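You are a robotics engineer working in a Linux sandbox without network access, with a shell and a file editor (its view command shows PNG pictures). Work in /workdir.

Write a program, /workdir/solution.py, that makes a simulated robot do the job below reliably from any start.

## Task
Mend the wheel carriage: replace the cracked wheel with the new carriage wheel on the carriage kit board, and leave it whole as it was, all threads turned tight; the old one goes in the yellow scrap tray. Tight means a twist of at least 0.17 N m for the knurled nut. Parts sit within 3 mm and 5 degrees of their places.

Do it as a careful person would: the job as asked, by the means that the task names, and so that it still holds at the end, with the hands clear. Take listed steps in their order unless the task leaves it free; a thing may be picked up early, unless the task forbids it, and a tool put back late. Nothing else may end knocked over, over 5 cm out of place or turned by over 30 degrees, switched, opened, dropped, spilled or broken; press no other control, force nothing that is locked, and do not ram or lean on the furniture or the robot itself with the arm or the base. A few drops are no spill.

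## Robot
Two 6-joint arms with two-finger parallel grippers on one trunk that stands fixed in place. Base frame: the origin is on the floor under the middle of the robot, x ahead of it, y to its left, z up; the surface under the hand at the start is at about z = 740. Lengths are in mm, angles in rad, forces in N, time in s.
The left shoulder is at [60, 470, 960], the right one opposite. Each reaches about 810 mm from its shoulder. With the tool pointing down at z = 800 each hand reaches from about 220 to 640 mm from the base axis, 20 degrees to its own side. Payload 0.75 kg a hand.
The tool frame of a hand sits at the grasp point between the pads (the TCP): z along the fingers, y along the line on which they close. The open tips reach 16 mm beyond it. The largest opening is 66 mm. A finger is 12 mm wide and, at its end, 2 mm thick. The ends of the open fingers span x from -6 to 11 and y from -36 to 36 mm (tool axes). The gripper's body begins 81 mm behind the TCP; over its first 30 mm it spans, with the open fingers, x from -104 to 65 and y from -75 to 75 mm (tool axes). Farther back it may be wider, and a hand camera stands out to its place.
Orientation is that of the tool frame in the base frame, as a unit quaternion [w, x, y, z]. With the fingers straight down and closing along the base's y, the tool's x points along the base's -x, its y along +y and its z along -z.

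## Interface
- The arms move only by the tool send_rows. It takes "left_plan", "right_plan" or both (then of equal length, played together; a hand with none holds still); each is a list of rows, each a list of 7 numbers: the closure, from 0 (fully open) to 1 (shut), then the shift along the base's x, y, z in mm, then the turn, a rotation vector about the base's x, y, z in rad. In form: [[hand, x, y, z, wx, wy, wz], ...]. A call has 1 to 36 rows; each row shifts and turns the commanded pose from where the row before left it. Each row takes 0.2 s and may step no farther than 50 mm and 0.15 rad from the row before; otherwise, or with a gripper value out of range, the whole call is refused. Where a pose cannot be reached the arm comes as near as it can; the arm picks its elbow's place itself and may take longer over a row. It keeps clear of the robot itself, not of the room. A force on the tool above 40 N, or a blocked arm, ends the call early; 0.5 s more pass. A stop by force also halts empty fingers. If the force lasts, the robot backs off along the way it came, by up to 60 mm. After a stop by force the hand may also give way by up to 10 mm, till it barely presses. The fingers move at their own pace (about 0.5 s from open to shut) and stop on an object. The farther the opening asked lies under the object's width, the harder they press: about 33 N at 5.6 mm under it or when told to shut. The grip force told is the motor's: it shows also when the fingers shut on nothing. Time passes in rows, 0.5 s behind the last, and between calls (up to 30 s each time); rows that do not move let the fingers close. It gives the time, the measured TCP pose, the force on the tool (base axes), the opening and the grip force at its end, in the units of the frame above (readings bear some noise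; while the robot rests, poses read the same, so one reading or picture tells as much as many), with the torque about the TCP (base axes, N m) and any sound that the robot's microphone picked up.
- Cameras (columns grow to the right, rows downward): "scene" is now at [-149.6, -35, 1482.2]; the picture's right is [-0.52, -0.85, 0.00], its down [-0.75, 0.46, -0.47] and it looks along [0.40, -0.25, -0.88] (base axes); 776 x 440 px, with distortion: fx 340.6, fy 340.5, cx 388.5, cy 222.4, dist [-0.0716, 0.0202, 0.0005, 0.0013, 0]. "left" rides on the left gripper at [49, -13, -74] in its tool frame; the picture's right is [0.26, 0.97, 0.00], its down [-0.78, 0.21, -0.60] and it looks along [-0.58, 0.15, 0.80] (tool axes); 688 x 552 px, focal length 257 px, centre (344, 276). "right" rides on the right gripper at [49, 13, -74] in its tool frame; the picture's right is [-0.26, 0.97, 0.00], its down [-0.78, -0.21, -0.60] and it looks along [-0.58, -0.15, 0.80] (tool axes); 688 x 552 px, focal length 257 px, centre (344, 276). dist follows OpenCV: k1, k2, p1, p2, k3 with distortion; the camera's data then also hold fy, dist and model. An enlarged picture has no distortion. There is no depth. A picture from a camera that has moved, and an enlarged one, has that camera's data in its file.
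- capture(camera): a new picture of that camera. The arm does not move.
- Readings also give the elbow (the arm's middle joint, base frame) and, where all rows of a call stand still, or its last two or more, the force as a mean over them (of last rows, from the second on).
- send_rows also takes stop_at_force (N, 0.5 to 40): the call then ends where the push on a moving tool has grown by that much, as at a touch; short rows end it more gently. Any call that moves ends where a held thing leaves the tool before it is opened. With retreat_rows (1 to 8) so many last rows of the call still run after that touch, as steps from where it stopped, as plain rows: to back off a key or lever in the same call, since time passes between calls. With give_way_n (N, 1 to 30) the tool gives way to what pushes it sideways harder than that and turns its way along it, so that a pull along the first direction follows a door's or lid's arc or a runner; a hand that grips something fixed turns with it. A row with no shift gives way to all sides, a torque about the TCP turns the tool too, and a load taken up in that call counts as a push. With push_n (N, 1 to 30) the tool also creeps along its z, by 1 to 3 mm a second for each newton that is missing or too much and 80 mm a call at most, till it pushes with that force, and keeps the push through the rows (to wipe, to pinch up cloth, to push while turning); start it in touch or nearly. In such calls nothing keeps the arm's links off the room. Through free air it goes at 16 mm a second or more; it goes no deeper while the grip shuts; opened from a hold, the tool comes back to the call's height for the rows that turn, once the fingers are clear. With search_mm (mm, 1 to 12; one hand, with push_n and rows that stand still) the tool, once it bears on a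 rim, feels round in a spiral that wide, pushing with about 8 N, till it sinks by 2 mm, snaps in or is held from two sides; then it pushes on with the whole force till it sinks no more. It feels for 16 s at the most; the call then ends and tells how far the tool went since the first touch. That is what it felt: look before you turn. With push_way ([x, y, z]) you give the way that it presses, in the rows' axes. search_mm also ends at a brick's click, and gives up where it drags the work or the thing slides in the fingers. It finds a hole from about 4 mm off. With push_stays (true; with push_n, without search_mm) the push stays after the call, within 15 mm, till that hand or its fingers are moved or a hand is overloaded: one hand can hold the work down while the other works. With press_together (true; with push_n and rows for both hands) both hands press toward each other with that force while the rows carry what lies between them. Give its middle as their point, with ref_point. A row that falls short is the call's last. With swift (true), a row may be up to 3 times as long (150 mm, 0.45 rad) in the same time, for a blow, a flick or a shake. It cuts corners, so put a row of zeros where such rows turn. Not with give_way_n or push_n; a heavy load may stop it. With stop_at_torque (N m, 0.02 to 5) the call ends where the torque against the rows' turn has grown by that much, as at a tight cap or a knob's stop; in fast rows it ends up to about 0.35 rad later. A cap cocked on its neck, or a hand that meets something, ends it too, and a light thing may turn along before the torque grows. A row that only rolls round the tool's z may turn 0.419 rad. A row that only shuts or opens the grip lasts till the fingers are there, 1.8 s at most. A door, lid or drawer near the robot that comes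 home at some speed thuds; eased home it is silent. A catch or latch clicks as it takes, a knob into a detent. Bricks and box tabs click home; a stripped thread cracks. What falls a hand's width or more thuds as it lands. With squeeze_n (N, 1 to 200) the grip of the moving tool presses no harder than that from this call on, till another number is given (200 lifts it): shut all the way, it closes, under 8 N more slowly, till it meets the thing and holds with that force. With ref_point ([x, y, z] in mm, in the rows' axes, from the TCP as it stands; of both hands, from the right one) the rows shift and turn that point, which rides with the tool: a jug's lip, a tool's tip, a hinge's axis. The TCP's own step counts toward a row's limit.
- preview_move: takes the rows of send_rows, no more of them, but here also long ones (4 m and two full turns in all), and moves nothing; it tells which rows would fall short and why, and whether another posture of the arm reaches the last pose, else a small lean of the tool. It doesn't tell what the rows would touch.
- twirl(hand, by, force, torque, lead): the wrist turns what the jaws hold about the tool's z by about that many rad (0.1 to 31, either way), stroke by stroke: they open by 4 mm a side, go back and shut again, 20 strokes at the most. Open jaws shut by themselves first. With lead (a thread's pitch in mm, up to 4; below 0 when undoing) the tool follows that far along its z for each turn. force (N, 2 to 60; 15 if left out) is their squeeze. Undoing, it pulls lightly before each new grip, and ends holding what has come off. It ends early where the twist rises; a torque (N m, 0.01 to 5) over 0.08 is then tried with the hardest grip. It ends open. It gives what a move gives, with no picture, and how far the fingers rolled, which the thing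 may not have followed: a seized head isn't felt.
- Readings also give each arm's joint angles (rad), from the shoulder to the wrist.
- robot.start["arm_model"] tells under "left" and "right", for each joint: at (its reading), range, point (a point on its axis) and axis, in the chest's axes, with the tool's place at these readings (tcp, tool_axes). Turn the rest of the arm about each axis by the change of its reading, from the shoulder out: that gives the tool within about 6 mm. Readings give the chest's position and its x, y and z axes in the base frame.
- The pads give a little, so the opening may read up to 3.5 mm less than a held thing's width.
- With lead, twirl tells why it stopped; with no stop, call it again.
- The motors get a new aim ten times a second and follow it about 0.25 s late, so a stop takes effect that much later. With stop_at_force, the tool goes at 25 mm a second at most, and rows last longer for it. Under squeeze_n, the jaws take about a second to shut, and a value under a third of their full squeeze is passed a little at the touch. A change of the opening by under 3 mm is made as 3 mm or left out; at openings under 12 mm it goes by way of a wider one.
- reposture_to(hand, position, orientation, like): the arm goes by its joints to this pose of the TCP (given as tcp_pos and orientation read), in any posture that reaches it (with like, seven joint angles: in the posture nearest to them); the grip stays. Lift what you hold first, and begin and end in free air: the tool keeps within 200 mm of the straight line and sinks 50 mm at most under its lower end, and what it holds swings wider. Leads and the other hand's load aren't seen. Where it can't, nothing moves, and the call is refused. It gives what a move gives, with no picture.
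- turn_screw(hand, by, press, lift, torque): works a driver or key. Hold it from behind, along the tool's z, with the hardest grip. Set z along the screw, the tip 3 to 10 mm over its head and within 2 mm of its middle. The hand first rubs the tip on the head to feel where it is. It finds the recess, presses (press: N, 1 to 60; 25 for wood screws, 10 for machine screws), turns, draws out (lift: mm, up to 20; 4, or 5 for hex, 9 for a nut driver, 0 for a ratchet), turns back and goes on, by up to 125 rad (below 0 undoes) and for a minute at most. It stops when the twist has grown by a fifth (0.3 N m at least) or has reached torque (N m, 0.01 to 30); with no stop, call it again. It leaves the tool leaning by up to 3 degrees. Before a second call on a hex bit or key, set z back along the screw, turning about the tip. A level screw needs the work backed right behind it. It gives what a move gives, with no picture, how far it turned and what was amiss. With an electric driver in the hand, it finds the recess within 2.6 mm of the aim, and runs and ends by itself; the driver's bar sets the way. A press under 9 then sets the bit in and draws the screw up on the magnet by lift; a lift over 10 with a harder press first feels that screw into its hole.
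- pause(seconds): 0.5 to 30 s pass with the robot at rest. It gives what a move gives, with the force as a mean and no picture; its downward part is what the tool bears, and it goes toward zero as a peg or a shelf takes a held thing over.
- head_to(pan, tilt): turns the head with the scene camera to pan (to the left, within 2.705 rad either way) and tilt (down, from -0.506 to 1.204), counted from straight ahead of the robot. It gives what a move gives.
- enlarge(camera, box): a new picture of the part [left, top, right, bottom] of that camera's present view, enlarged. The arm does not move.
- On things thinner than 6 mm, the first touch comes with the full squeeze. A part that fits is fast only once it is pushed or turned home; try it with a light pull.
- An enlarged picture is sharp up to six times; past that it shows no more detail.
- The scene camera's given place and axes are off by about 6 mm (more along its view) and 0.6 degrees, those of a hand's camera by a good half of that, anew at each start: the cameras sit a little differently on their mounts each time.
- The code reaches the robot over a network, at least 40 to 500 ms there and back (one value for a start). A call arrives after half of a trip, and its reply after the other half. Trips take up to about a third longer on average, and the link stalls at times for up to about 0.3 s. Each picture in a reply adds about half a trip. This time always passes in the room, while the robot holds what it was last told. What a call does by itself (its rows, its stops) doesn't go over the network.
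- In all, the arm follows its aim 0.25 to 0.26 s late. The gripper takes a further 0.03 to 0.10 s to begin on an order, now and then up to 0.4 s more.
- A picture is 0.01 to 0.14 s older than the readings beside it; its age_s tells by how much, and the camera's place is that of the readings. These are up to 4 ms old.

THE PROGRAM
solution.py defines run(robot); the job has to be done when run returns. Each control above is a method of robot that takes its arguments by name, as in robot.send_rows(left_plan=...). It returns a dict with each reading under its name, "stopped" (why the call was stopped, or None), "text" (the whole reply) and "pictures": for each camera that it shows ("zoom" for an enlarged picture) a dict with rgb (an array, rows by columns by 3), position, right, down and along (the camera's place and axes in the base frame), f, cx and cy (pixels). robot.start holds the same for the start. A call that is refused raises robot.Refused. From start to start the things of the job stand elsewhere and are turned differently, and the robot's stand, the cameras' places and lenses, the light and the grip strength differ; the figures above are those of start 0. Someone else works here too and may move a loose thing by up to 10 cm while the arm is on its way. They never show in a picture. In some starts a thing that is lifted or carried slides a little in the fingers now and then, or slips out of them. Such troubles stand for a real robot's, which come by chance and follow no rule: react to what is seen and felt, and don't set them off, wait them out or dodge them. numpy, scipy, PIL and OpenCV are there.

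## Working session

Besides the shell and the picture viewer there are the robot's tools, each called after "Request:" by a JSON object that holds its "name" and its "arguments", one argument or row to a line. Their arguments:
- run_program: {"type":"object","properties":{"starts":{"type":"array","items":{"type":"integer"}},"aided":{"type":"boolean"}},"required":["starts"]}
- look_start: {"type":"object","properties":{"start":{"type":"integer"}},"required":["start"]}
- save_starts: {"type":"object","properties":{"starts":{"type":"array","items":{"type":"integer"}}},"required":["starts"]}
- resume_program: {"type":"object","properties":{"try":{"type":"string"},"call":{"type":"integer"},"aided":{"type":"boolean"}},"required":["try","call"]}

Start 0 reads:
time_s: 0.0
left_tcp_pos: [283.5, 57.6, 1056.5]
left_orientation: [-0.005, 0.003, 1.0, 0.01]
left_wrist_force: [0.0, 0.4, -0.4]
left_torque: [0.02, 0.02, -0.01]
left_finger_gap: 65.9
left_grip_force: 0.1
left_joint angles: [1.073, 0.422, 0.0, 0.991, 0.0, 1.749, 1.07]
left_elbow: [144.2, 314.2, 1209.0]
right_tcp_pos: [333.4, -252.2, 1054.4]
right_orientation: [-0.008, 0.0, 1.0, -0.006]
right_wrist_force: [0.0, -0.3, 0.0]
right_torque: [-0.07, 0.0, 0.0]
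right_finger_gap: 65.9
right_grip_force: 0.1
right_joint angles: [0.672, -0.019, 0.0, 1.613, 0.0, 1.569, 0.67]
right_elbow: [102.0, -436.0, 1261.0]
chest position: [0.1, -0.1, 960.0]
chest axes: [[1.0, -0.0002, 0.0], [0.0002, 1.0, 0.0], [0.0, 0.0, 1.0]]
head pan, tilt: [-0.548, 1.08]
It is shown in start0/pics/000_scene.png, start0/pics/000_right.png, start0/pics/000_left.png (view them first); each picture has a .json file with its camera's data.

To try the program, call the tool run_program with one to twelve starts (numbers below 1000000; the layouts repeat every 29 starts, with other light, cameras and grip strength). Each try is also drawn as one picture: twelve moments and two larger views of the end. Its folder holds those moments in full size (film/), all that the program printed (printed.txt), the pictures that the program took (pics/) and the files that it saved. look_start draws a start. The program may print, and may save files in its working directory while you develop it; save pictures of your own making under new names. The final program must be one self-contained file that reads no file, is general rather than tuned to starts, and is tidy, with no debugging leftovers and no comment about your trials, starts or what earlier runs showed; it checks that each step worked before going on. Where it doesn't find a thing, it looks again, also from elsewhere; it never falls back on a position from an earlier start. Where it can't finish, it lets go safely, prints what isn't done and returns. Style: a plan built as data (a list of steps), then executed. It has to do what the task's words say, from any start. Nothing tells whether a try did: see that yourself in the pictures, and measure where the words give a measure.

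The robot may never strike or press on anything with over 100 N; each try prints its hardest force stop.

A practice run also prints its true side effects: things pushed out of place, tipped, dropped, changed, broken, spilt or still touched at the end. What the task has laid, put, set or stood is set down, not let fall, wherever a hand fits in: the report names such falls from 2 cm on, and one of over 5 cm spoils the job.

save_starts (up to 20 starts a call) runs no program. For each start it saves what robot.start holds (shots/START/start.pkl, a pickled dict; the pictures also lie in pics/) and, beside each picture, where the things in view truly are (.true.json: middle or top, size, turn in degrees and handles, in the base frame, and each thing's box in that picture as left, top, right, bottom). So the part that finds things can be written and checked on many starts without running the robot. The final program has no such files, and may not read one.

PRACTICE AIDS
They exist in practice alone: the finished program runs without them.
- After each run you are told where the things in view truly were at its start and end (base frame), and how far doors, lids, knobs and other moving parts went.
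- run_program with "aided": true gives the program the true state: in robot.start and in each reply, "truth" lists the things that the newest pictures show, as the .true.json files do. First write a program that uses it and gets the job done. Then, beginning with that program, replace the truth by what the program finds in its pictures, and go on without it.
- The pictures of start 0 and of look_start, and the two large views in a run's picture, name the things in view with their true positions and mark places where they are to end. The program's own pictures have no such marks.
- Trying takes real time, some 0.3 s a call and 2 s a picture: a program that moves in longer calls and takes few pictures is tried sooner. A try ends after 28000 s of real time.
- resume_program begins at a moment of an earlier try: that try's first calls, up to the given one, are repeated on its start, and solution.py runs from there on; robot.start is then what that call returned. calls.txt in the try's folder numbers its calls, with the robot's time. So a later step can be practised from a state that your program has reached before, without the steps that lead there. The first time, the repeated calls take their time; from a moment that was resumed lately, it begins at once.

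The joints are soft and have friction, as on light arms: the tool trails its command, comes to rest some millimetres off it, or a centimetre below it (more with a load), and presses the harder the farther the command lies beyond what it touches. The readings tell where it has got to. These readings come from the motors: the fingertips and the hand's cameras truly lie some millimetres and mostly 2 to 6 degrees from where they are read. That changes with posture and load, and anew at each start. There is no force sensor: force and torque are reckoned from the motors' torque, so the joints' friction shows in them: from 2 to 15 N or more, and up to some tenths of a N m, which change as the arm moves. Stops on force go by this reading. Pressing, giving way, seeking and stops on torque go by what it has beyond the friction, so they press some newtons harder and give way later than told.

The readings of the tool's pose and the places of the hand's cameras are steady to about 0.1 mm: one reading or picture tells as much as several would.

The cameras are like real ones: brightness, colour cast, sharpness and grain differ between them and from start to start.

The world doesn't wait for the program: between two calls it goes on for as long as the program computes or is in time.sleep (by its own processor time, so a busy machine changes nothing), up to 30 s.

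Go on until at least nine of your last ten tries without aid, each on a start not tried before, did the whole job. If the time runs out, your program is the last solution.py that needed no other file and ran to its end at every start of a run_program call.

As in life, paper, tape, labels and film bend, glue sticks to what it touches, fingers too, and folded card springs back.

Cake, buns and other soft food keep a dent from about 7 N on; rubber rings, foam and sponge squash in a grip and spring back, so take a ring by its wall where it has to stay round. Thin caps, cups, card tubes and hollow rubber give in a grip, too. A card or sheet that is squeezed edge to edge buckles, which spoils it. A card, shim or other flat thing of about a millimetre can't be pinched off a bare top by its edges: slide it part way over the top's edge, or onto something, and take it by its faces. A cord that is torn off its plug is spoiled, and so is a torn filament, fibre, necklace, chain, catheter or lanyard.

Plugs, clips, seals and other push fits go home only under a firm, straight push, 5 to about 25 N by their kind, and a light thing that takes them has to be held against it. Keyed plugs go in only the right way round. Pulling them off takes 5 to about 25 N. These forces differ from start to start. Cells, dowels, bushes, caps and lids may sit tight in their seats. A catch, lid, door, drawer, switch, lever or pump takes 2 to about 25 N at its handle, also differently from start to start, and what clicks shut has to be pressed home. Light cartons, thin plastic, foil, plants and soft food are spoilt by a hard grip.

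```bash
cd /workdir; ls -laR . | head -50; cat start0/pics/*.json; nproc; free -g; python3 -c "import cv2, numpy, scipy; print(cv2.__version__, numpy.__version__, scipy.__version__)"
```

```text
.:
total 16
drwxr-xr-x  4 agent agent 4096 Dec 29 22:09 .
drwxr-xr-x 22 root  root  4096 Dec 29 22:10 ..
drwxr-xr-x  2 agent agent 4096 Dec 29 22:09 pics
drwxr-xr-x  3 agent agent 4096 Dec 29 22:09 start0

./pics:
total 8
drwxr-xr-x 2 agent agent 4096 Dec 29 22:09 .
drwxr-xr-x 4 agent agent 4096 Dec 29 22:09 ..

./start0:
total 12
drwxr-xr-x 3 agent agent 4096 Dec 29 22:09 .
drwxr-xr-x 4 agent agent 4096 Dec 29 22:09 ..
drwxr-xr-x 2 agent agent 4096 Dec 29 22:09 pics

./start0/pics:
total 1496
drwxr-xr-x 2 agent agent   4096 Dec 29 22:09 .
drwxr-xr-x 3 agent agent   4096 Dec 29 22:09 ..
-rw-r--r-- 1 agent agent    194 Jan  1  1970 000_left.json
-rw-r--r-- 1 agent agent 549869 Jan  1  1970 000_left.png
-rw-r--r-- 1 agent agent    197 Jan  1  1970 000_right.json
-rw-r--r-- 1 agent agent 435783 Jan  1  1970 000_right.png
-rw-r--r-- 1 agent agent    276 Jan  1  1970 000_scene.json
-rw-r--r-- 1 agent agent 518894 Jan  1  1970 000_scene.png
{"position": [236.6, 43.4, 1130.9], "right": [-0.2509, 0.9679, 0.0201], "down": [0.7817, 0.1903, 0.5939], "along": [0.571, 0.1647, -0.8043], "f": 256.9, "cx": 344.0, "cy": 276.0, "age_s": 0.103}{"position": [286.0, -238.8, 1129.7], "right": [0.2564, 0.9665, -0.0158], "down": [0.7844, -0.1985, 0.5877], "along": [0.5648, -0.163, -0.809], "f": 256.9, "cx": 344.0, "cy": 276.0, "age_s": 0.122}{"position": [-149.6, -35.0, 1482.2], "right": [-0.5209, -0.8536, 0.0], "down": [-0.7532, 0.4596, -0.4706], "along": [0.4017, -0.2451, -0.8823], "f": 340.6, "cx": 388.5, "cy": 222.4, "fy": 340.5, "dist": [-0.0716, 0.0202, 0.0005, 0.0013, 0], "model": "radial", "age_s":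 0.116}2
               total        used        free      shared  buff/cache   available
Mem:               3           0           3           0           0           3
Swap:              0           0           0
4.12.0 2.3.5 1.16.1
```

View /workdir/start0/pics/000_scene.png

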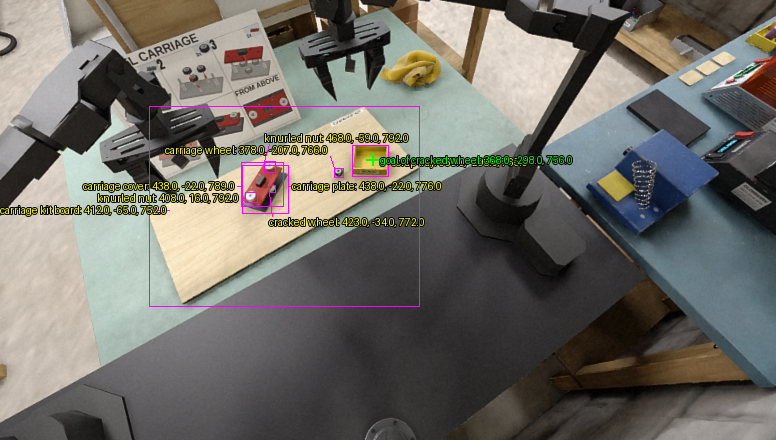

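View /workdir/start0/pics/000_right.png

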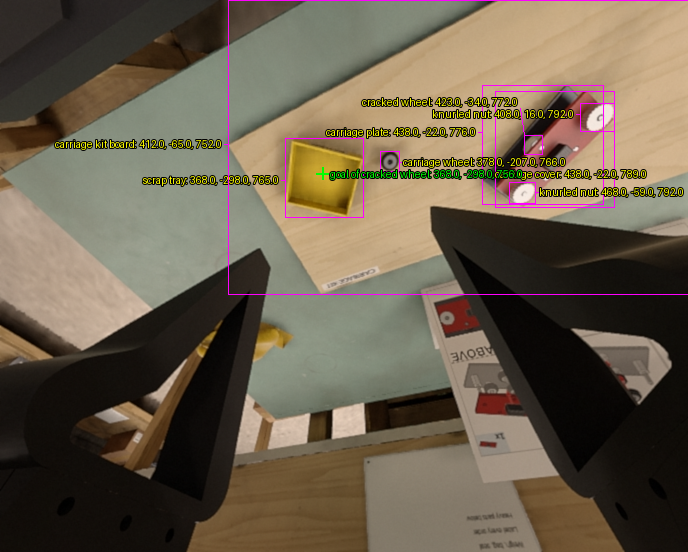

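View /workdir/start0/pics/000_left.png

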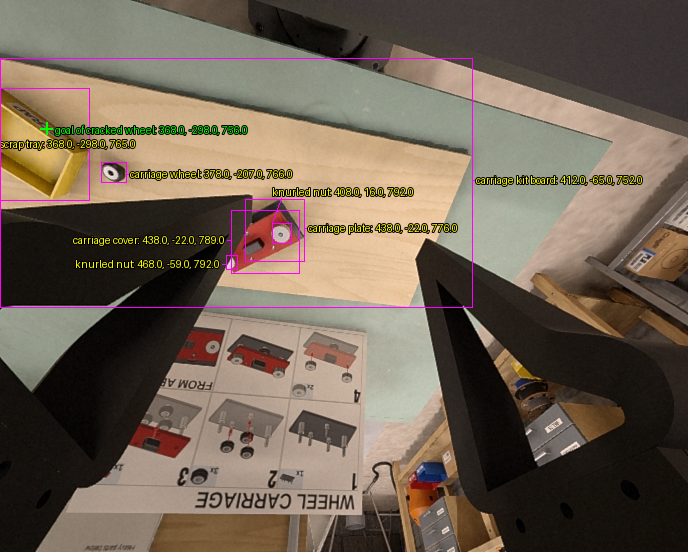

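Request:
{"name": "save_starts", "arguments": {
  "starts": [0,1,2,3,4,5,6,7,8,9,10,11,12,13,14,15,16,17,18,19]
}}

```text
shots/0: start.pkl, pics/000_scene.true.json, pics/000_right.true.json, pics/000_left.true.json
shots/1: start.pkl, pics/000_scene.true.json, pics/000_right.true.json, pics/000_left.true.json
shots/2: start.pkl, pics/000_scene.true.json, pics/000_right.true.json, pics/000_left.true.json
shots/3: start.pkl, pics/000_scene.true.json, pics/000_right.true.json, pics/000_left.true.json
shots/4: start.pkl, pics/000_scene.true.json, pics/000_right.true.json, pics/000_left.true.json
shots/5: start.pkl, pics/000_scene.true.json, pics/000_right.true.json, pics/000_left.true.json
shots/6: start.pkl, pics/000_scene.true.json, pics/000_right.true.json, pics/000_left.true.json
shots/7: start.pkl, pics/000_scene.true.json, pics/000_right.true.json, pics/000_left.true.json
shots/8: start.pkl, pics/000_scene.true.json, pics/000_right.true.json, pics/000_left.true.json
shots/9: start.pkl, pics/000_scene.true.json, pics/000_right.true.json, pics/000_left.true.json
shots/10: start.pkl, pics/000_scene.true.json, pics/000_right.true.json, pics/000_left.true.json
shots/11: start.pkl, pics/000_scene.true.json, pics/000_right.true.json, pics/000_left.true.json
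shots/12: start.pkl, pics/000_scene.true.json, pics/000_right.true.json, pics/000_left.true.json
shots/13: start.pkl, pics/000_scene.true.json, pics/000_right.true.json, pics/000_left.true.json
shots/14: start.pkl, pics/000_scene.true.json, pics/000_right.true.json, pics/000_left.true.json
shots/15: start.pkl, pics/000_scene.true.json, pics/000_right.true.json, pics/000_left.true.json
shots/16: start.pkl, pics/000_scene.true.json, pics/000_right.true.json, pics/000_left.true.json
shots/17: start.pkl, pics/000_scene.true.json, pics/000_right.true.json, pics/000_left.true.json
shots/18: start.pkl, pics/000_scene.true.json, pics/000_right.true.json, pics/000_left.true.json
shots/19: start.pkl, pics/000_scene.true.json, pics/000_right.true.json, pics/000_left.true.json
```

```bash
cd /workdir; ls shots/0 shots/0/pics; cat shots/0/pics/000_scene.true.json; python3 -c "
import pickle
s=pickle.load(open('shots/0/start.pkl','rb'))
for k,v in s.items():
    if k=='pictures':
        for c,p in v.items(): print(c,{a:(b.shape if a=='rgb' else b) for a,b in p.items()})
    else: print(k,':',v)
"
```

```text
shots/0:
pics
start.pkl

shots/0/pics:
000_left.json
000_left.png
000_left.true.json
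000_right.json
000_right.png
000_right.true.json
000_scene.json
000_scene.png
000_scene.true.json
{"time_s": 0.0, "things": [{"name": "carriage plate", "centre": [438.0, -22.0, 776.0], "size": [124.0, 68.0, 48.0], "yaw": -51.0, "tilt": 0, "foot_top_z": [752.0, 800.0], "box": [242, 165, 288, 213]}, {"name": "carriage wheel", "centre": [378.0, -207.0, 766.0], "size": [24.0, 24.0, 11.0], "yaw": -88.0, "tilt": 0, "foot_top_z": [760.0, 771.0], "box": [334, 168, 343, 177]}, {"name": "carriage cover", "centre": [438.0, -22.0, 789.0], "size": [120.0, 52.0, 21.0], "yaw": -51.0, "tilt": 0, "foot_top_z": [779.0, 800.0], "box": [241, 162, 283, 206]}, {"name": "knurled nut", "centre": [408.0, 16.0, 792.0], "size": [24.0, 24.0, 14.0], "yaw": -51.0, "tilt": 0, "foot_top_z": [785.0, 799.0], "box": [245, 192, 257, 202]}, {"name": "knurled nut", "centre": [468.0, -59.0, 792.0], "size": [24.0, 24.0, 14.0], "yaw": -51.0, "tilt": 0, "foot_top_z": [785.0, 799.0], "box": [264, 161, 275, 172]}, {"name": "cracked wheel", "centre": [423.0, -34.0, 772.0], "size": [24.0, 24.0, 11.0], "yaw": -51.0, "tilt": 0, "foot_top_z": [767.0, 778.0], "box": [269, 185, 275, 192]}, {"name": "yellow scrap tray", "top": [368.0, -298.0, 756.0], "size": [80.0, 70.0], "yaw": -124.0}, {"name": "scrap tray", "centre": [368.0, -298.0, 765.0], "size": [90.0, 80.0, 26.0], "yaw": -124.0, "tilt": 0, "foot_top_z": [752.0, 778.0], "box": [352, 145, 388, 176]}, {"name": "carriage kit board", "centre": [412.0, -65.0, 752.0], "size": [660.0, 280.0, 25.0], "yaw": -88.0, "tilt": 0, "foot_top_z": [740.0, 765.0], "box": [149, 106, 419, 306]}]}stopped : None
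text : time_s: 0.0
left_tcp_pos: [283.5, 57.6, 1056.5]
left_orientation: [-0.005, 0.003, 1.0, 0.01]
left_wrist_force: [0.0, 0.4, -0.4]
left_torque: [0.02, 0.02, -0.01]
left_finger_gap: 65.9
left_grip_force: 0.1
left_joint angles: [1.073, 0.422, 0.0, 0.991, 0.0, 1.749, 1.07]
left_elbow: [144.2, 314.2, 1209.0]
right_tcp_pos: [333.4, -252.2, 1054.4]
right_orientation: [-0.008, 0.0, 1.0, -0.006]
right_wrist_force: [0.0, -0.3, 0.0]
right_torque: [-0.07, 0.0, 0.0]
right_finger_gap: 65.9
right_grip_force: 0.1
right_joint angles: [0.672, -0.019, 0.0, 1.613, 0.0, 1.569, 0.67]
right_elbow: [102.0, -436.0, 1261.0]
chest position: [0.1, -0.1, 960.0]
chest axes: [[1.0, -0.0002, 0.0], [0.0002, 1.0, 0.0], [0.0, 0.0, 1.0]]
head pan, tilt: [-0.548, 1.08]
time_s : 0.0
left_tcp_pos : [283.5, 57.6, 1056.5]
left_orientation : [-0.005, 0.003, 1.0, 0.01]
left_wrist_force : [0.0, 0.4, -0.4]
left_torque : [0.02, 0.02, -0.01]
left_finger_gap : 65.9
left_grip_force : 0.1
left_joint angles : [1.073, 0.422, 0.0, 0.991, 0.0, 1.749, 1.07]
left_elbow : [144.2, 314.2, 1209.0]
right_tcp_pos : [333.4, -252.2, 1054.4]
right_orientation : [-0.008, 0.0, 1.0, -0.006]
right_wrist_force : [0.0, -0.3, 0.0]
right_torque : [-0.07, 0.0, 0.0]
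right_finger_gap : 65.9
right_grip_force : 0.1
right_joint angles : [0.672, -0.019, 0.0, 1.613, 0.0, 1.569, 0.67]
right_elbow : [102.0, -436.0, 1261.0]
chest position : [0.1, -0.1, 960.0]
chest axes : [[1.0, -0.0002, 0.0], [0.0002, 1.0, 0.0], [0.0, 0.0, 1.0]]
head pan, tilt : [-0.548, 1.08]
scene {'position': array([-149.6,  -35. , 1482.2]), 'right': array([-0.5209, -0.8536,  0.    ]), 'down': array([-0.7532,  0.4596, -0.4706]), 'along': array([ 0.4017, -0.2451, -0.8823]), 'f': 340.6, 'cx': 388.5, 'cy': 222.4, 'fy': 340.5, 'dist': array([-0.0716,  0.0202,  0.0005,  0.0013,  0.    ]), 'model': 'radial', 'age_s': 0.116, 'rgb': (440, 776, 3)}
right {'position': array([ 286. , -238.8, 1129.7]), 'right': array([ 0.2564,  0.9665, -0.0158]), 'down': array([ 0.7844, -0.1985,  0.5877]), 'along': array([ 0.5648, -0.163 , -0.809 ]), 'f': 256.9, 'cx': 344.0, 'cy': 276.0, 'age_s': 0.122, 'rgb': (552, 688, 3)}
left {'position': array([ 236.6,   43.4, 1130.9]), 'right': array([-0.2509,  0.9679,  0.0201]), 'down': array([0.7817, 0.1903, 0.5939]), 'along': array([ 0.571 ,  0.1647, -0.8043]), 'f': 256.9, 'cx': 344.0, 'cy': 276.0, 'age_s': 0.103, 'rgb': (552, 688, 3)}
arm_model : {'left': {'at': [1.07425, 0.42167, 0.00017, 0.99222, 0.00035, 1.74934, 1.06901], 'range': [[-3.05433, 3.05433], [-1.81514, 1.22173], [0.0, 0.0], [0.03491, 3.10669], [-3.05433, 3.05433], [-1.8326, 2.19911], [-3.05433, 3.05433]], 'point': [[60.0, 470.0, -48.0], [60.0, 470.0, 0.0], [60.0, 470.0, 0.0], [144.4, 314.3, 249.4], [238.5, 140.6, 280.6], [285.6, 53.8, 296.3], [284.5, 55.7, 191.5]], 'axis': [[0.0, 0.0, -1.0], [0.8792, 0.4765, 0.0], [0.0, 0.0, 0.0], [0.8792, 0.4765, 0.0], [-0.4706, 0.8684, -0.1563], [0.8792, 0.4764, -0.0004], [0.0106, -0.0187, 0.9998]], 'slides': [False, False, False, False, False, False, False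], 'tcp': [283.5, 57.5, 96.6], 'tool_axes': [[-0.9999, 0.0043, 0.0099], [0.0045, 0.9998, 0.0187], [-0.0098, 0.0187, -0.9998]]}, 'right': {'at': [0.67195, -0.01868, 0.0, 1.61251, 0.00087, 1.5687, 0.67056], 'range': [[-3.05433, 3.05433], [-1.81514, 1.22173], [0.0, 0.0], [0.03491, 3.10669], [-3.05433, 3.05433], [-1.8326, 2.19911], [-3.05433, 3.05433]], 'point': [[60.0, -470.0, -48.1], [60.0, -470.0, 0.0], [60.0, -470.0, 0.0], [102.2, -436.4, 301.1], [258.7, -312.0, 296.5], [336.9, -249.7, 294.2], [335.2, -251.0, 189.4]], 'axis': [[0.0, 0.0, 1.0], [-0.6225, 0.7826, 0.0], [0.0, 0.0, 0.0], [-0.6225, 0.7826, 0.0], [0.7824, 0.6223, -0.023], [-0.6225, 0.7826, 0.0008], [-0.0168, -0.0124, -0.9998]], 'slides': [False, False, False, False, False, False, False], 'tcp': [333.7, -252.2, 94.5], 'tool_axes': [[-0.9999, -0.0005, 0.016], [-0.0007, 0.9999, -0.0124], [-0.016, -0.0124, -0.9998]]}}
```

Request:
{"name": "save_starts", "arguments": {
  "starts": [20,21,22,23,24,25,26,27,28]
}}

```text
shots/20: start.pkl, pics/000_scene.true.json, pics/000_right.true.json, pics/000_left.true.json
shots/21: start.pkl, pics/000_scene.true.json, pics/000_right.true.json, pics/000_left.true.json
shots/22: start.pkl, pics/000_scene.true.json, pics/000_right.true.json, pics/000_left.true.json
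shots/23: start.pkl, pics/000_scene.true.json, pics/000_right.true.json, pics/000_left.true.json
shots/24: start.pkl, pics/000_scene.true.json, pics/000_right.true.json, pics/000_left.true.json
shots/25: start.pkl, pics/000_scene.true.json, pics/000_right.true.json, pics/000_left.true.json
shots/26: start.pkl, pics/000_scene.true.json, pics/000_right.true.json, pics/000_left.true.json
shots/27: start.pkl, pics/000_scene.true.json, pics/000_right.true.json, pics/000_left.true.json
shots/28: start.pkl, pics/000_scene.true.json, pics/000_right.true.json, pics/000_left.true.json
```

```bash
cd /workdir; cat > tab.py <<'E'
import json,pickle,glob
import numpy as np
for s in range(29):
    th={}
    for c in ['scene','left','right']:
        for t in json.load(open(f'shots/{s}/pics/000_{c}.true.json'))['things']:
            th[(t['name'],tuple(t.get('centre',t.get('top'))))]=t
    st=pickle.load(open(f'shots/{s}/start.pkl','rb'))
    print(s,'L',st['left_tcp_pos'],'R',st['right_tcp_pos'],'head',st['head pan, tilt'],'chest',st['chest position'], st['pictures']['scene']['position'], st['pictures']['scene']['f'], st['pictures']['left']['f'], st['pictures']['right']['f'])
    for k,t in th.items():
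        if k[0] in('yellow scrap tray',): continue
        print('    ',k[0],k[1],t['size'],t['yaw'])
E
python3 tab.py
```

```text
0 L [283.5, 57.6, 1056.5] R [333.4, -252.2, 1054.4] head [-0.548, 1.08] chest [0.1, -0.1, 960.0] [-149.6  -35.  1482.2] 340.6 256.9 256.9
     carriage plate (438.0, -22.0, 776.0) [124.0, 68.0, 48.0] -51.0
     carriage wheel (378.0, -207.0, 766.0) [24.0, 24.0, 11.0] -88.0
     carriage cover (438.0, -22.0, 789.0) [120.0, 52.0, 21.0] -51.0
     knurled nut (408.0, 16.0, 792.0) [24.0, 24.0, 14.0] -51.0
     knurled nut (468.0, -59.0, 792.0) [24.0, 24.0, 14.0] -51.0
     cracked wheel (423.0, -34.0, 772.0) [24.0, 24.0, 11.0] -51.0
     scrap tray (368.0, -298.0, 765.0) [90.0, 80.0, 26.0] -124.0
     carriage kit board (412.0, -65.0, 752.0) [660.0, 280.0, 25.0] -88.0
1 L [363.1, 207.1, 1027.0] R [270.9, -99.8, 1070.6] head [-0.054, 0.672] chest [0.0, -0.1, 960.0] [-116.5   -5.  1514.9] 329.9 256.9 256.9
     carriage plate (435.0, 79.0, 776.0) [124.0, 68.0, 48.0] -114.0
     carriage wheel (470.0, -133.0, 766.0) [24.0, 24.0, 11.0] -86.0
     carriage cover (435.0, 79.0, 789.0) [120.0, 52.0, 21.0] -114.0
     knurled nut (455.0, 123.0, 792.0) [24.0, 24.0, 14.0] -114.0
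     knurled nut (416.0, 35.0, 792.0) [24.0, 24.0, 14.0] -114.0
     cracked wheel (418.0, 86.0, 772.0) [24.0, 24.0, 11.0] -114.0
     carriage kit board (501.0, 10.0, 752.0) [660.0, 280.0, 25.0] -86.0
     scrap tray (536.0, -224.0, 765.0) [90.0, 80.0, 26.0] -86.0
2 L [334.0, 116.5, 999.2] R [298.4, -190.5, 1092.4] head [0.042, 1.004] chest [0.1, -0.1, 959.9] [-134.5    3.  1487.5] 382.1 256.9 256.9
     carriage plate (373.0, 9.0, 776.0) [124.0, 68.0, 48.0] -110.0
     carriage wheel (366.0, -149.0, 766.0) [24.0, 24.0, 11.0] -88.0
     carriage cover (373.0, 9.0, 789.0) [120.0, 52.0, 21.0] -110.0
     knurled nut (389.0, 54.0, 792.0) [24.0, 24.0, 14.0] -110.0
     knurled nut (356.0, -37.0, 792.0) [24.0, 24.0, 14.0] -110.0
     cracked wheel (355.0, 15.0, 772.0) [24.0, 24.0, 11.0] -110.0
     carriage kit board (402.0, -8.0, 752.0) [660.0, 280.0, 25.0] -88.0
     scrap tray (352.0, -234.0, 765.0) [90.0, 80.0, 26.0] -62.0
3 L [376.1, 181.7, 1002.4] R [316.3, -157.6, 1060.6] head [-0.447, 0.836] chest [-0.1, -0.1, 960.0] [-132.4  -35.8 1500.7] 299.2 256.9 256.9
     carriage plate (426.0, 53.0, 776.0) [124.0, 68.0, 48.0] -79.0
     carriage wheel (374.0, -171.0, 766.0) [24.0, 24.0, 11.0] -90.0
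     carriage cover (426.0, 53.0, 789.0) [120.0, 52.0, 21.0] -79.0
     knurled nut (417.0, 100.0, 792.0) [24.0, 24.0, 14.0] -79.0
     knurled nut (436.0, 6.0, 792.0) [24.0, 24.0, 14.0] -79.0
     cracked wheel (408.0, 49.0, 772.0) [24.0, 24.0, 11.0] -79.0
     scrap tray (283.0, -137.0, 765.0) [90.0, 80.0, 26.0] -80.0
     carriage kit board (414.0, -31.0, 752.0) [660.0, 280.0, 25.0] -90.0
     leaflet (676.0, -143.0, 873.0) [420.0, 193.0, 265.0] -90.0
4 L [270.3, 105.2, 1056.7] R [315.3, -159.6, 1028.0] head [-0.04, 0.958] chest [0.1, 0.1, 960.0] [-131.4   -3.1 1491. ] 312.9 256.9 256.9
     carriage plate (391.0, 8.0, 776.0) [124.0, 68.0, 48.0] -97.0
     carriage wheel (423.0, -231.0, 766.0) [24.0, 24.0, 11.0] -87.0
     carriage cover (391.0, 8.0, 789.0) [120.0, 52.0, 21.0] -97.0
     knurled nut (397.0, 56.0, 792.0) [24.0, 24.0, 14.0] -97.0
     knurled nut (385.0, -40.0, 792.0) [24.0, 24.0, 14.0] -97.0
     cracked wheel (372.0, 10.0, 772.0) [24.0, 24.0, 11.0] -97.0
     scrap tray (342.0, -153.0, 765.0) [90.0, 80.0, 26.0] -90.0
     carriage kit board (454.0, -89.0, 752.0) [660.0, 280.0, 25.0] -87.0
5 L [356.1, 219.8, 1045.6] R [377.8, -176.4, 988.5] head [0.241, 1.007] chest [-0.1, -0.1, 960.1] [-136.7   17.3 1487.3] 334.3 256.9 256.9
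     carriage plate (465.0, 54.0, 776.0) [124.0, 68.0, 48.0] -105.0
     carriage wheel (413.0, -188.0, 766.0) [24.0, 24.0, 11.0] -90.0
     carriage cover (465.0, 54.0, 789.0) [120.0, 52.0, 21.0] -105.0
     knurled nut (477.0, 101.0, 792.0) [24.0, 24.0, 14.0] -105.0
     knurled nut (452.0, 8.0, 792.0) [24.0, 24.0, 14.0] -105.0
     cracked wheel (446.0, 59.0, 772.0) [24.0, 24.0, 11.0] -105.0
     carriage kit board (454.0, -48.0, 752.0) [660.0, 280.0, 25.0] -90.0
     scrap tray (538.0, -92.0, 765.0) [90.0, 80.0, 26.0] 48.0
     leaflet (738.0, -108.0, 873.0) [420.0, 193.0, 265.0] -90.0
6 L [372.1, 190.3, 1021.0] R [326.7, -133.6, 1014.7] head [0.096, 0.949] chest [0.2, -0.0, 960.1] [-131.2    7.4 1491.6] 300.4 256.9 256.9
     carriage plate (463.0, 82.0, 776.0) [124.0, 68.0, 48.0] -116.0
     carriage wheel (369.0, -190.0, 766.0) [24.0, 24.0, 11.0] -90.0
     carriage cover (463.0, 82.0, 789.0) [120.0, 52.0, 21.0] -116.0
     knurled nut (484.0, 125.0, 792.0) [24.0, 24.0, 14.0] -116.0
     knurled nut (442.0, 39.0, 792.0) [24.0, 24.0, 14.0] -116.0
     cracked wheel (446.0, 90.0, 772.0) [24.0, 24.0, 11.0] -116.0
     carriage kit board (409.0, -50.0, 752.0) [660.0, 280.0, 25.0] -90.0
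     scrap tray (454.0, -213.0, 765.0) [90.0, 80.0, 26.0] -98.0
     leaflet (676.0, -145.0, 873.0) [420.0, 193.0, 265.0] -89.0
7 L [335.3, 112.0, 1022.4] R [360.6, -211.0, 1054.7] head [-0.456, 1.086] chest [-0.0, 0.0, 960.0] [-146.9  -29.3 1481.9] 320.5 256.9 256.9
     carriage plate (465.0, -54.0, 776.0) [124.0, 68.0, 48.0] -59.0
     carriage wheel (366.0, -160.0, 766.0) [24.0, 24.0, 11.0] -93.0
     carriage cover (465.0, -54.0, 789.0) [120.0, 52.0, 21.0] -59.0
     knurled nut (439.0, -14.0, 792.0) [24.0, 24.0, 14.0] -59.0
     knurled nut (490.0, -95.0, 792.0) [24.0, 24.0, 14.0] -59.0
     cracked wheel (448.0, -64.0, 772.0) [24.0, 24.0, 11.0] -59.0
     scrap tray (304.0, -29.0, 765.0) [90.0, 80.0, 26.0] -30.0
     carriage kit board (412.0, -22.0, 752.0) [660.0, 280.0, 25.0] -93.0
     leaflet (709.0, -150.0, 873.0) [420.0, 193.0, 265.0] -94.0
8 L [351.4, 25.6, 1007.4] R [405.5, -262.9, 987.7] head [-0.328, 1.119] chest [-0.0, 0.1, 959.9] [-146.   -20.8 1479.8] 389.2 256.9 256.9
     carriage plate (373.0, -61.0, 776.0) [124.0, 68.0, 48.0] -46.0
     carriage wheel (372.0, -34.0, 772.0) [24.0, 24.0, 11.0] -46.0
     carriage wheel (374.0, -160.0, 766.0) [24.0, 24.0, 11.0] -86.0
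     carriage cover (373.0, -61.0, 789.0) [120.0, 52.0, 21.0] -46.0
     knurled nut (339.0, -27.0, 792.0) [24.0, 24.0, 14.0] -46.0
     knurled nut (406.0, -96.0, 792.0) [24.0, 24.0, 14.0] -46.0
     cracked wheel (359.0, -74.0, 772.0) [24.0, 24.0, 11.0] -46.0
     scrap tray (353.0, -248.0, 765.0) [90.0, 80.0, 26.0] -14.0
     carriage kit board (405.0, -17.0, 752.0) [660.0, 280.0, 25.0] -86.0
     leaflet (723.0, -77.0, 873.0) [420.0, 193.0, 265.0] -95.0
9 L [376.1, 181.2, 987.7] R [326.4, -133.7, 1002.8] head [-0.161, 0.93] chest [0.0, 0.1, 959.9] [-130.7  -12.3 1493.1] 326.5 256.9 256.9
     carriage plate (442.0, 41.0, 776.0) [124.0, 68.0, 48.0] -97.0
     carriage wheel (347.0, -220.0, 766.0) [24.0, 24.0, 11.0] -91.0
     carriage cover (442.0, 41.0, 789.0) [120.0, 52.0, 21.0] -97.0
     knurled nut (448.0, 88.0, 792.0) [24.0, 24.0, 14.0] -97.0
     knurled nut (437.0, -7.0, 792.0) [24.0, 24.0, 14.0] -97.0
     cracked wheel (424.0, 43.0, 772.0) [24.0, 24.0, 11.0] -97.0
     carriage kit board (390.0, -81.0, 752.0) [660.0, 280.0, 25.0] -91.0
     scrap tray (428.0, -216.0, 765.0) [90.0, 80.0, 26.0] -122.0
     leaflet (694.0, 32.0, 873.0) [420.0, 193.0, 265.0] -84.0
10 L [352.5, -14.6, 963.1] R [403.4, -346.6, 1025.5] head [-0.382, 1.096] chest [-0.1, -0.0, 960.1] [-145.8  -24.6 1481.2] 349.7 256.9 256.9
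     carriage plate (486.0, -191.0, 776.0) [124.0, 68.0, 48.0] -92.0
     carriage wheel (377.0, -242.0, 766.0) [24.0, 24.0, 11.0] -88.0
     carriage cover (486.0, -191.0, 789.0) [120.0, 52.0, 21.0] -92.0
     knurled nut (488.0, -143.0, 792.0) [24.0, 24.0, 14.0] -92.0
     knurled nut (485.0, -239.0, 792.0) [24.0, 24.0, 14.0] -92.0
     cracked wheel (468.0, -190.0, 772.0) [24.0, 24.0, 11.0] -92.0
     scrap tray (341.0, -122.0, 765.0) [90.0, 80.0, 26.0] 120.0
     carriage kit board (412.0, -100.0, 752.0) [660.0, 280.0, 25.0] -88.0
     leaflet (704.0, 52.0, 873.0) [420.0, 193.0, 265.0] -91.0Traceback (most recent call last):
  File "/workdir/tab.py", line 12, in <module>
    print('    ',k[0],k[1],t['size'],t['yaw'])
                           ~^^^^^^^^
KeyError: 'size'
```

```bash
cd /workdir; cat > mont.py <<'E'
import cv2,numpy as np,sys
def mont(files,cols,out,scale=1.0,labels=None):
    ims=[cv2.imread(f) if isinstance(f,str) else f for f in files]
    ims=[cv2.resize(i,None,fx=scale,fy=scale,interpolation=cv2.INTER_AREA if scale<1 else cv2.INTER_CUBIC) for i in ims]
    h=max(i.shape[0] for i in ims);w=max(i.shape[1] for i in ims)
    rows=(len(ims)+cols-1)//cols
    M=np.zeros((rows*h,cols*w,3),np.uint8)
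    for k,i in enumerate(ims):
        r,c=divmod(k,cols);M[r*h:r*h+i.shape[0],c*w:c*w+i.shape[1]]=i
        if labels: cv2.putText(M,str(labels[k]),(c*w+4,r*h+16),0,0.55,(0,255,255),2)
    cv2.imwrite(out,M)
if __name__=='__main__':
    mont(sys.argv[4:],int(sys.argv[2]),sys.argv[1],float(sys.argv[3]),[f.split('/')[-1] if 'shots' not in f else f.split('/')[1] for f in sys.argv[4:]])
E
mkdir -p v; python3 mont.py v/a.png 3 0.85 $(for i in 1 2 3 4 5 6 7 8 9 10 11 12; do echo shots/$i/pics/000_scene.png; done)
```

```text
(no output)
```

View /workdir/v/a.png

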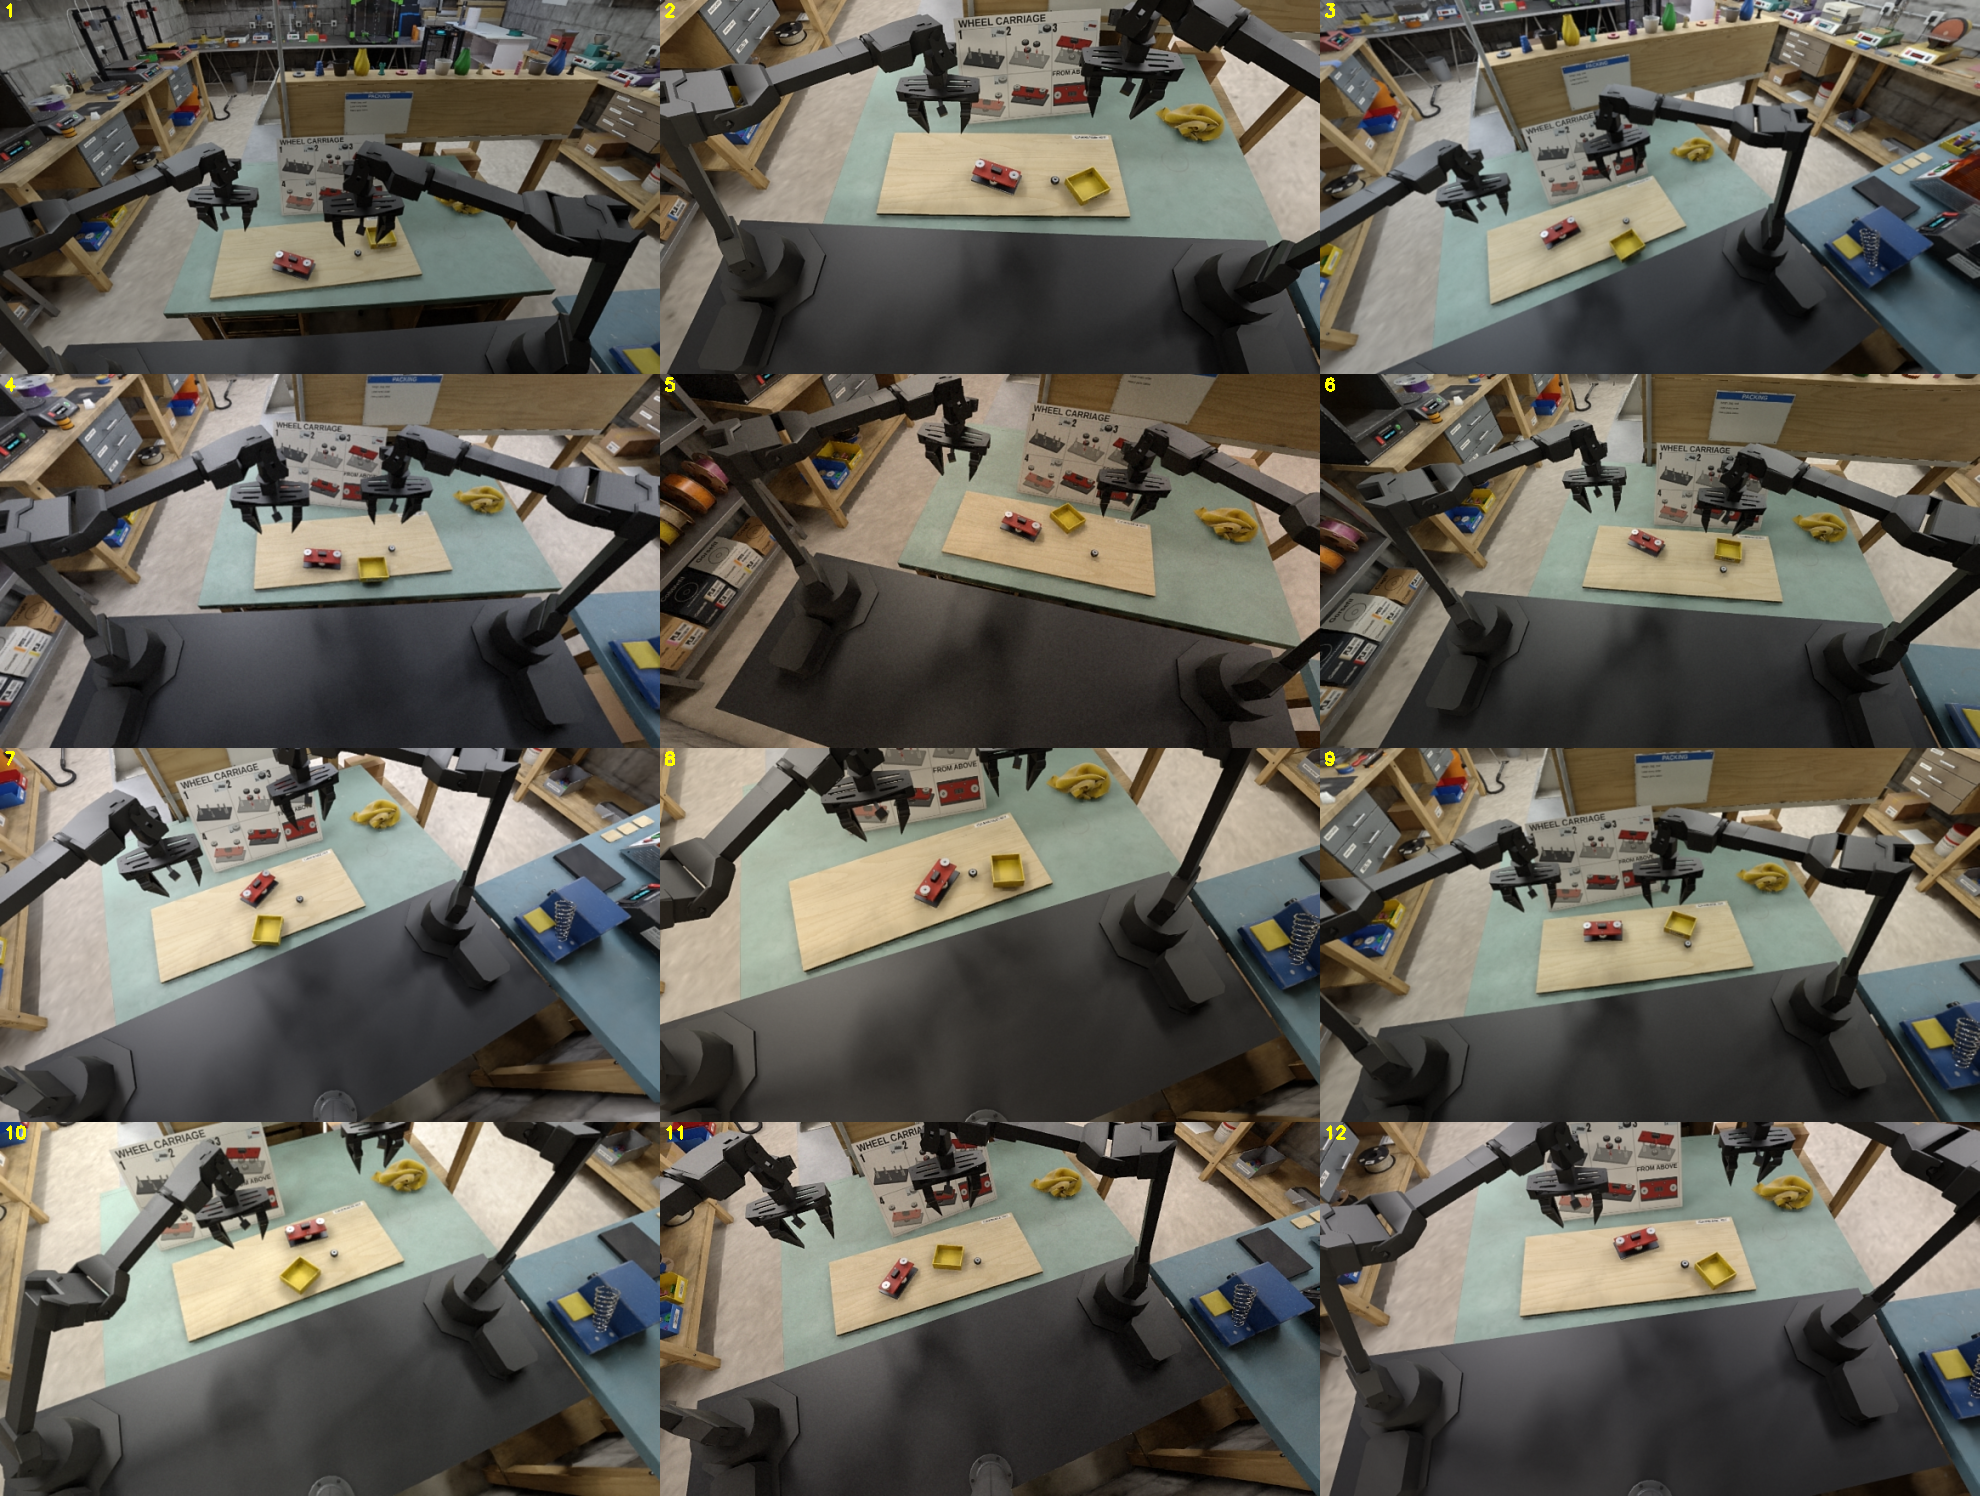

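```bash
cd /workdir; cat > tab.py <<'E'
import json,pickle,glob
import numpy as np
for s in range(29):
    th={}
    for c in ['scene','left','right']:
        for t in json.load(open(f'shots/{s}/pics/000_{c}.true.json'))['things']:
            th[(t['name'],tuple(t.get('centre',t.get('top',[0]))))]=t
    o=[]
    P=[t for k,t in th.items() if k[0]=='carriage plate'][0]
    a=np.radians(P['yaw']);R=np.array([[np.cos(a),np.sin(a)],[-np.sin(a),np.cos(a)]])
    for k,t in th.items():
        if k[0] in('yellow scrap tray','knurled nut','carriage cover'): continue
        if 'size' not in t: print(t); continue
        if 'wheel' in k[0] and k[1][2]>770: o.append(f"{k[0][:4]}@{np.round(R@(np.array(k[1][:2])-P['centre'][:2]))}")
        else: o.append(f"{k[0].split()[-1]} {int(k[1][0])},{int(k[1][1])},{int(k[1][2])},y{int(t['yaw'])}")
    print(s,' | '.join(sorted(o)))
E
python3 tab.py
```

```text
0 board 412,-65,752,y-88 | crac@[ -0. -19.] | plate 438,-22,776,y-51 | tray 368,-298,765,y-124 | wheel 378,-207,766,y-88
1 board 501,10,752,y-86 | crac@[  1. -18.] | plate 435,79,776,y-114 | tray 536,-224,765,y-86 | wheel 470,-133,766,y-86
2 board 402,-8,752,y-88 | crac@[  1. -19.] | plate 373,9,776,y-110 | tray 352,-234,765,y-62 | wheel 366,-149,766,y-88
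3 board 414,-31,752,y-90 | crac@[  0. -18.] | leaflet 676,-143,873,y-90 | plate 426,53,776,y-79 | tray 283,-137,765,y-80 | wheel 374,-171,766,y-90
4 board 454,-89,752,y-87 | crac@[  0. -19.] | plate 391,8,776,y-97 | tray 342,-153,765,y-90 | wheel 423,-231,766,y-87
5 board 454,-48,752,y-90 | crac@[  0. -20.] | leaflet 738,-108,873,y-90 | plate 465,54,776,y-105 | tray 538,-92,765,y48 | wheel 413,-188,766,y-90
6 board 409,-50,752,y-90 | crac@[  0. -19.] | leaflet 676,-145,873,y-89 | plate 463,82,776,y-116 | tray 454,-213,765,y-98 | wheel 369,-190,766,y-90
7 board 412,-22,752,y-93 | crac@[ -0. -20.] | leaflet 709,-150,873,y-94 | plate 465,-54,776,y-59 | tray 304,-29,765,y-30 | wheel 366,-160,766,y-93
8 board 405,-17,752,y-86 | carr@[-20.  18.] | crac@[ -0. -19.] | leaflet 723,-77,873,y-95 | plate 373,-61,776,y-46 | tray 353,-248,765,y-14 | wheel 374,-160,766,y-86
9 board 390,-81,752,y-91 | crac@[  0. -18.] | leaflet 694,32,873,y-84 | plate 442,41,776,y-97 | tray 428,-216,765,y-122 | wheel 347,-220,766,y-91
{'name': 'microfibre cloth', 'centre': [605.0, -609.0, 762.0], 'corners': [[700.0, -624.0, 744.0], [665.0, -501.0, 741.0], [553.0, -566.0, 750.0], [566.0, -686.0, 741.0]], 'top_z': 798.0, 'own_corners': [[598.0, -582.0, 741.0], [566.0, -686.0, 741.0], [697.0, -631.0, 741.0], [665.0, -501.0, 741.0]], 'lies_open': 0.21, 'box': [182, 291, 299, 342]}
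10 board 412,-100,752,y-88 | crac@[ -0. -18.] | leaflet 704,52,873,y-91 | plate 486,-191,776,y-92 | tray 341,-122,765,y120 | wheel 377,-242,766,y-88
11 board 408,-35,752,y-91 | carr@[-20.  18.] | carr@[20. 18.] | crac@[  1. -19.] | leaflet 704,-132,873,y-84 | plate 391,81,776,y-46 | tray 414,-92,765,y64 | wheel 365,-175,766,y-91
{'name': 'microfibre cloth', 'centre': [605.0, -609.0, 762.0], 'corners': [[700.0, -624.0, 744.0], [665.0, -502.0, 741.0], [553.0, -566.0, 750.0], [566.0, -686.0, 741.0]], 'top_z': 798.0, 'own_corners': [[598.0, -583.0, 741.0], [566.0, -686.0, 741.0], [697.0, -632.0, 741.0], [665.0, -502.0, 741.0]], 'lies_open': 0.21, 'box': [157, 274, 280, 341]}
12 board 406,-53,752,y-91 | crac@[  0. -20.] | leaflet 706,-29,873,y-90 | plate 462,-64,776,y-76 | tray 328,-274,765,y23 | wheel 362,-192,766,y-91
13 board 433,-52,752,y-94 | carr@[-20.  18.] | carr@[20. 18.] | crac@[  0. -19.] | plate 473,60,776,y-48 | tray 327,-69,765,y147 | wheel 383,-189,766,y-94
14 board 416,-46,752,y-90 | crac@[  1. -19.] | plate 469,57,776,y-92 | tray 286,-167,765,y86 | wheel 377,-186,766,y-90
15 board 395,2,752,y-85 | crac@[  0. -19.] | plate 416,91,776,y-116 | tray 446,-82,765,y-49 | wheel 367,-141,766,y-85
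{'name': 'microfibre cloth', 'centre': [605.0, -609.0, 762.0], 'corners': [[700.0, -624.0, 744.0], [665.0, -501.0, 741.0], [553.0, -566.0, 750.0], [566.0, -686.0, 741.0]], 'top_z': 798.0, 'own_corners': [[598.0, -582.0, 741.0], [566.0, -686.0, 741.0], [697.0, -631.0, 741.0], [665.0, -501.0, 741.0]], 'lies_open': 0.21, 'box': [242, 293, 337, 354]}
16 board 406,-111,752,y-89 | carr@[-20.  18.] | carr@[19. 18.] | crac@[ -0. -19.] | leaflet 701,57,873,y-82 | plate 335,-125,776,y-80 | tray 482,-238,765,y64 | wheel 369,-252,766,y-89
17 board 484,-50,752,y-90 | crac@[  0. -19.] | plate 407,-53,776,y-91 | tray 576,-6,765,y-4 | wheel 443,-189,766,y-90
18 board 433,-66,752,y-86 | crac@[  1. -19.] | plate 463,75,776,y-110 | tray 344,-46,765,y-90 | wheel 402,-209,766,y-86
19 board 489,-79,752,y-86 | crac@[  0. -20.] | plate 465,-57,776,y-105 | tray 476,-292,765,y-84 | wheel 458,-222,766,y-86
20 board 407,-52,752,y-87 | crac@[ -0. -18.] | plate 412,6,776,y-48 | tray 504,-129,765,y-114 | wheel 374,-194,766,y-87
21 board 375,-85,752,y-91 | carr@[-20.  17.] | carr@[20. 18.] | crac@[  0. -19.] | leaflet 669,-65,873,y-80 | plate 420,-6,776,y-146 | tray 324,-308,765,y-111 | wheel 332,-224,766,y-91
22 board 407,-66,752,y-89 | crac@[  0. -19.] | plate 413,-24,776,y-103 | tray 484,-165,765,y74 | wheel 368,-206,766,y-89
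23 board 417,-73,752,y-91 | crac@[ -0. -19.] | plate 436,-18,776,y-147 | tray 472,-217,765,y-1 | wheel 375,-212,766,y-91
24 board 436,-48,752,y-88 | crac@[ -1. -19.] | plate 367,-11,776,y-65 | tray 535,-126,765,y135 | wheel 401,-190,766,y-88
25 board 450,-21,752,y-91 | crac@[  1. -19.] | plate 379,45,776,y-86 | tray 512,-112,765,y148 | wheel 406,-160,766,y-91
26 board 390,-34,752,y-86 | crac@[ -0. -19.] | plate 376,-31,776,y-90 | tray 477,-155,765,y-87 | wheel 359,-176,766,y-86
27 board 414,-44,752,y-89 | crac@[ -0. -18.] | plate 463,62,776,y-45 | tray 429,-95,765,y23 | wheel 377,-184,766,y-89
28 board 398,-10,752,y-88 | carr@[-20.  18.] | carr@[20. 18.] | crac@[  0. -19.] | plate 389,-55,776,y-123 | tray 425,-244,765,y-88 | wheel 362,-151,766,y-88
```

```bash
cd /workdir; cat > solution.py <<'E'
import numpy as np, json
from PIL import Image
def proj(p,X):
    d=np.array(X)-p['position']; z=d@p['along']
    return p['cx']+p['f']*(d@p['right'])/z, p['cy']+p['f']*(d@p['down'])/z
def run(robot):
    s=robot.start
    print(s.get('truth'))
    print([m for m in dir(robot) if not m.startswith('_')])
    r=robot.send_rows(left_plan=[[0,-10,35,0,0,0,0]]*6, right_plan=[[0,0,-20,0,0,0,0]]*6)
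    print(r['text']); print(r.keys(), r['pictures'].keys())
    r=robot.head_to(pan=-0.05,tilt=0.8)
    print(r['text'])
    r=robot.capture(camera='scene'); print(r['text'])
    p=r['pictures']['scene']
    u,v=proj(p,[690,20,873])
    r=robot.enlarge(camera='scene',box=[int(u-100),int(v-70),int(u+100),int(v+70)]); print(r['text'])
    print({k:(v.shape if k=='rgb' else v) for k,v in r['pictures']['zoom'].items()})
    u,v=proj(p,[438,-22,780])
    r=robot.enlarge(camera='scene',box=[int(u-45),int(v-35),int(u+45),int(v+35)])
    print({k:(v.shape if k=='rgb' else v) for k,v in r['pictures']['zoom'].items()})
E
```

```text
(no output)
```

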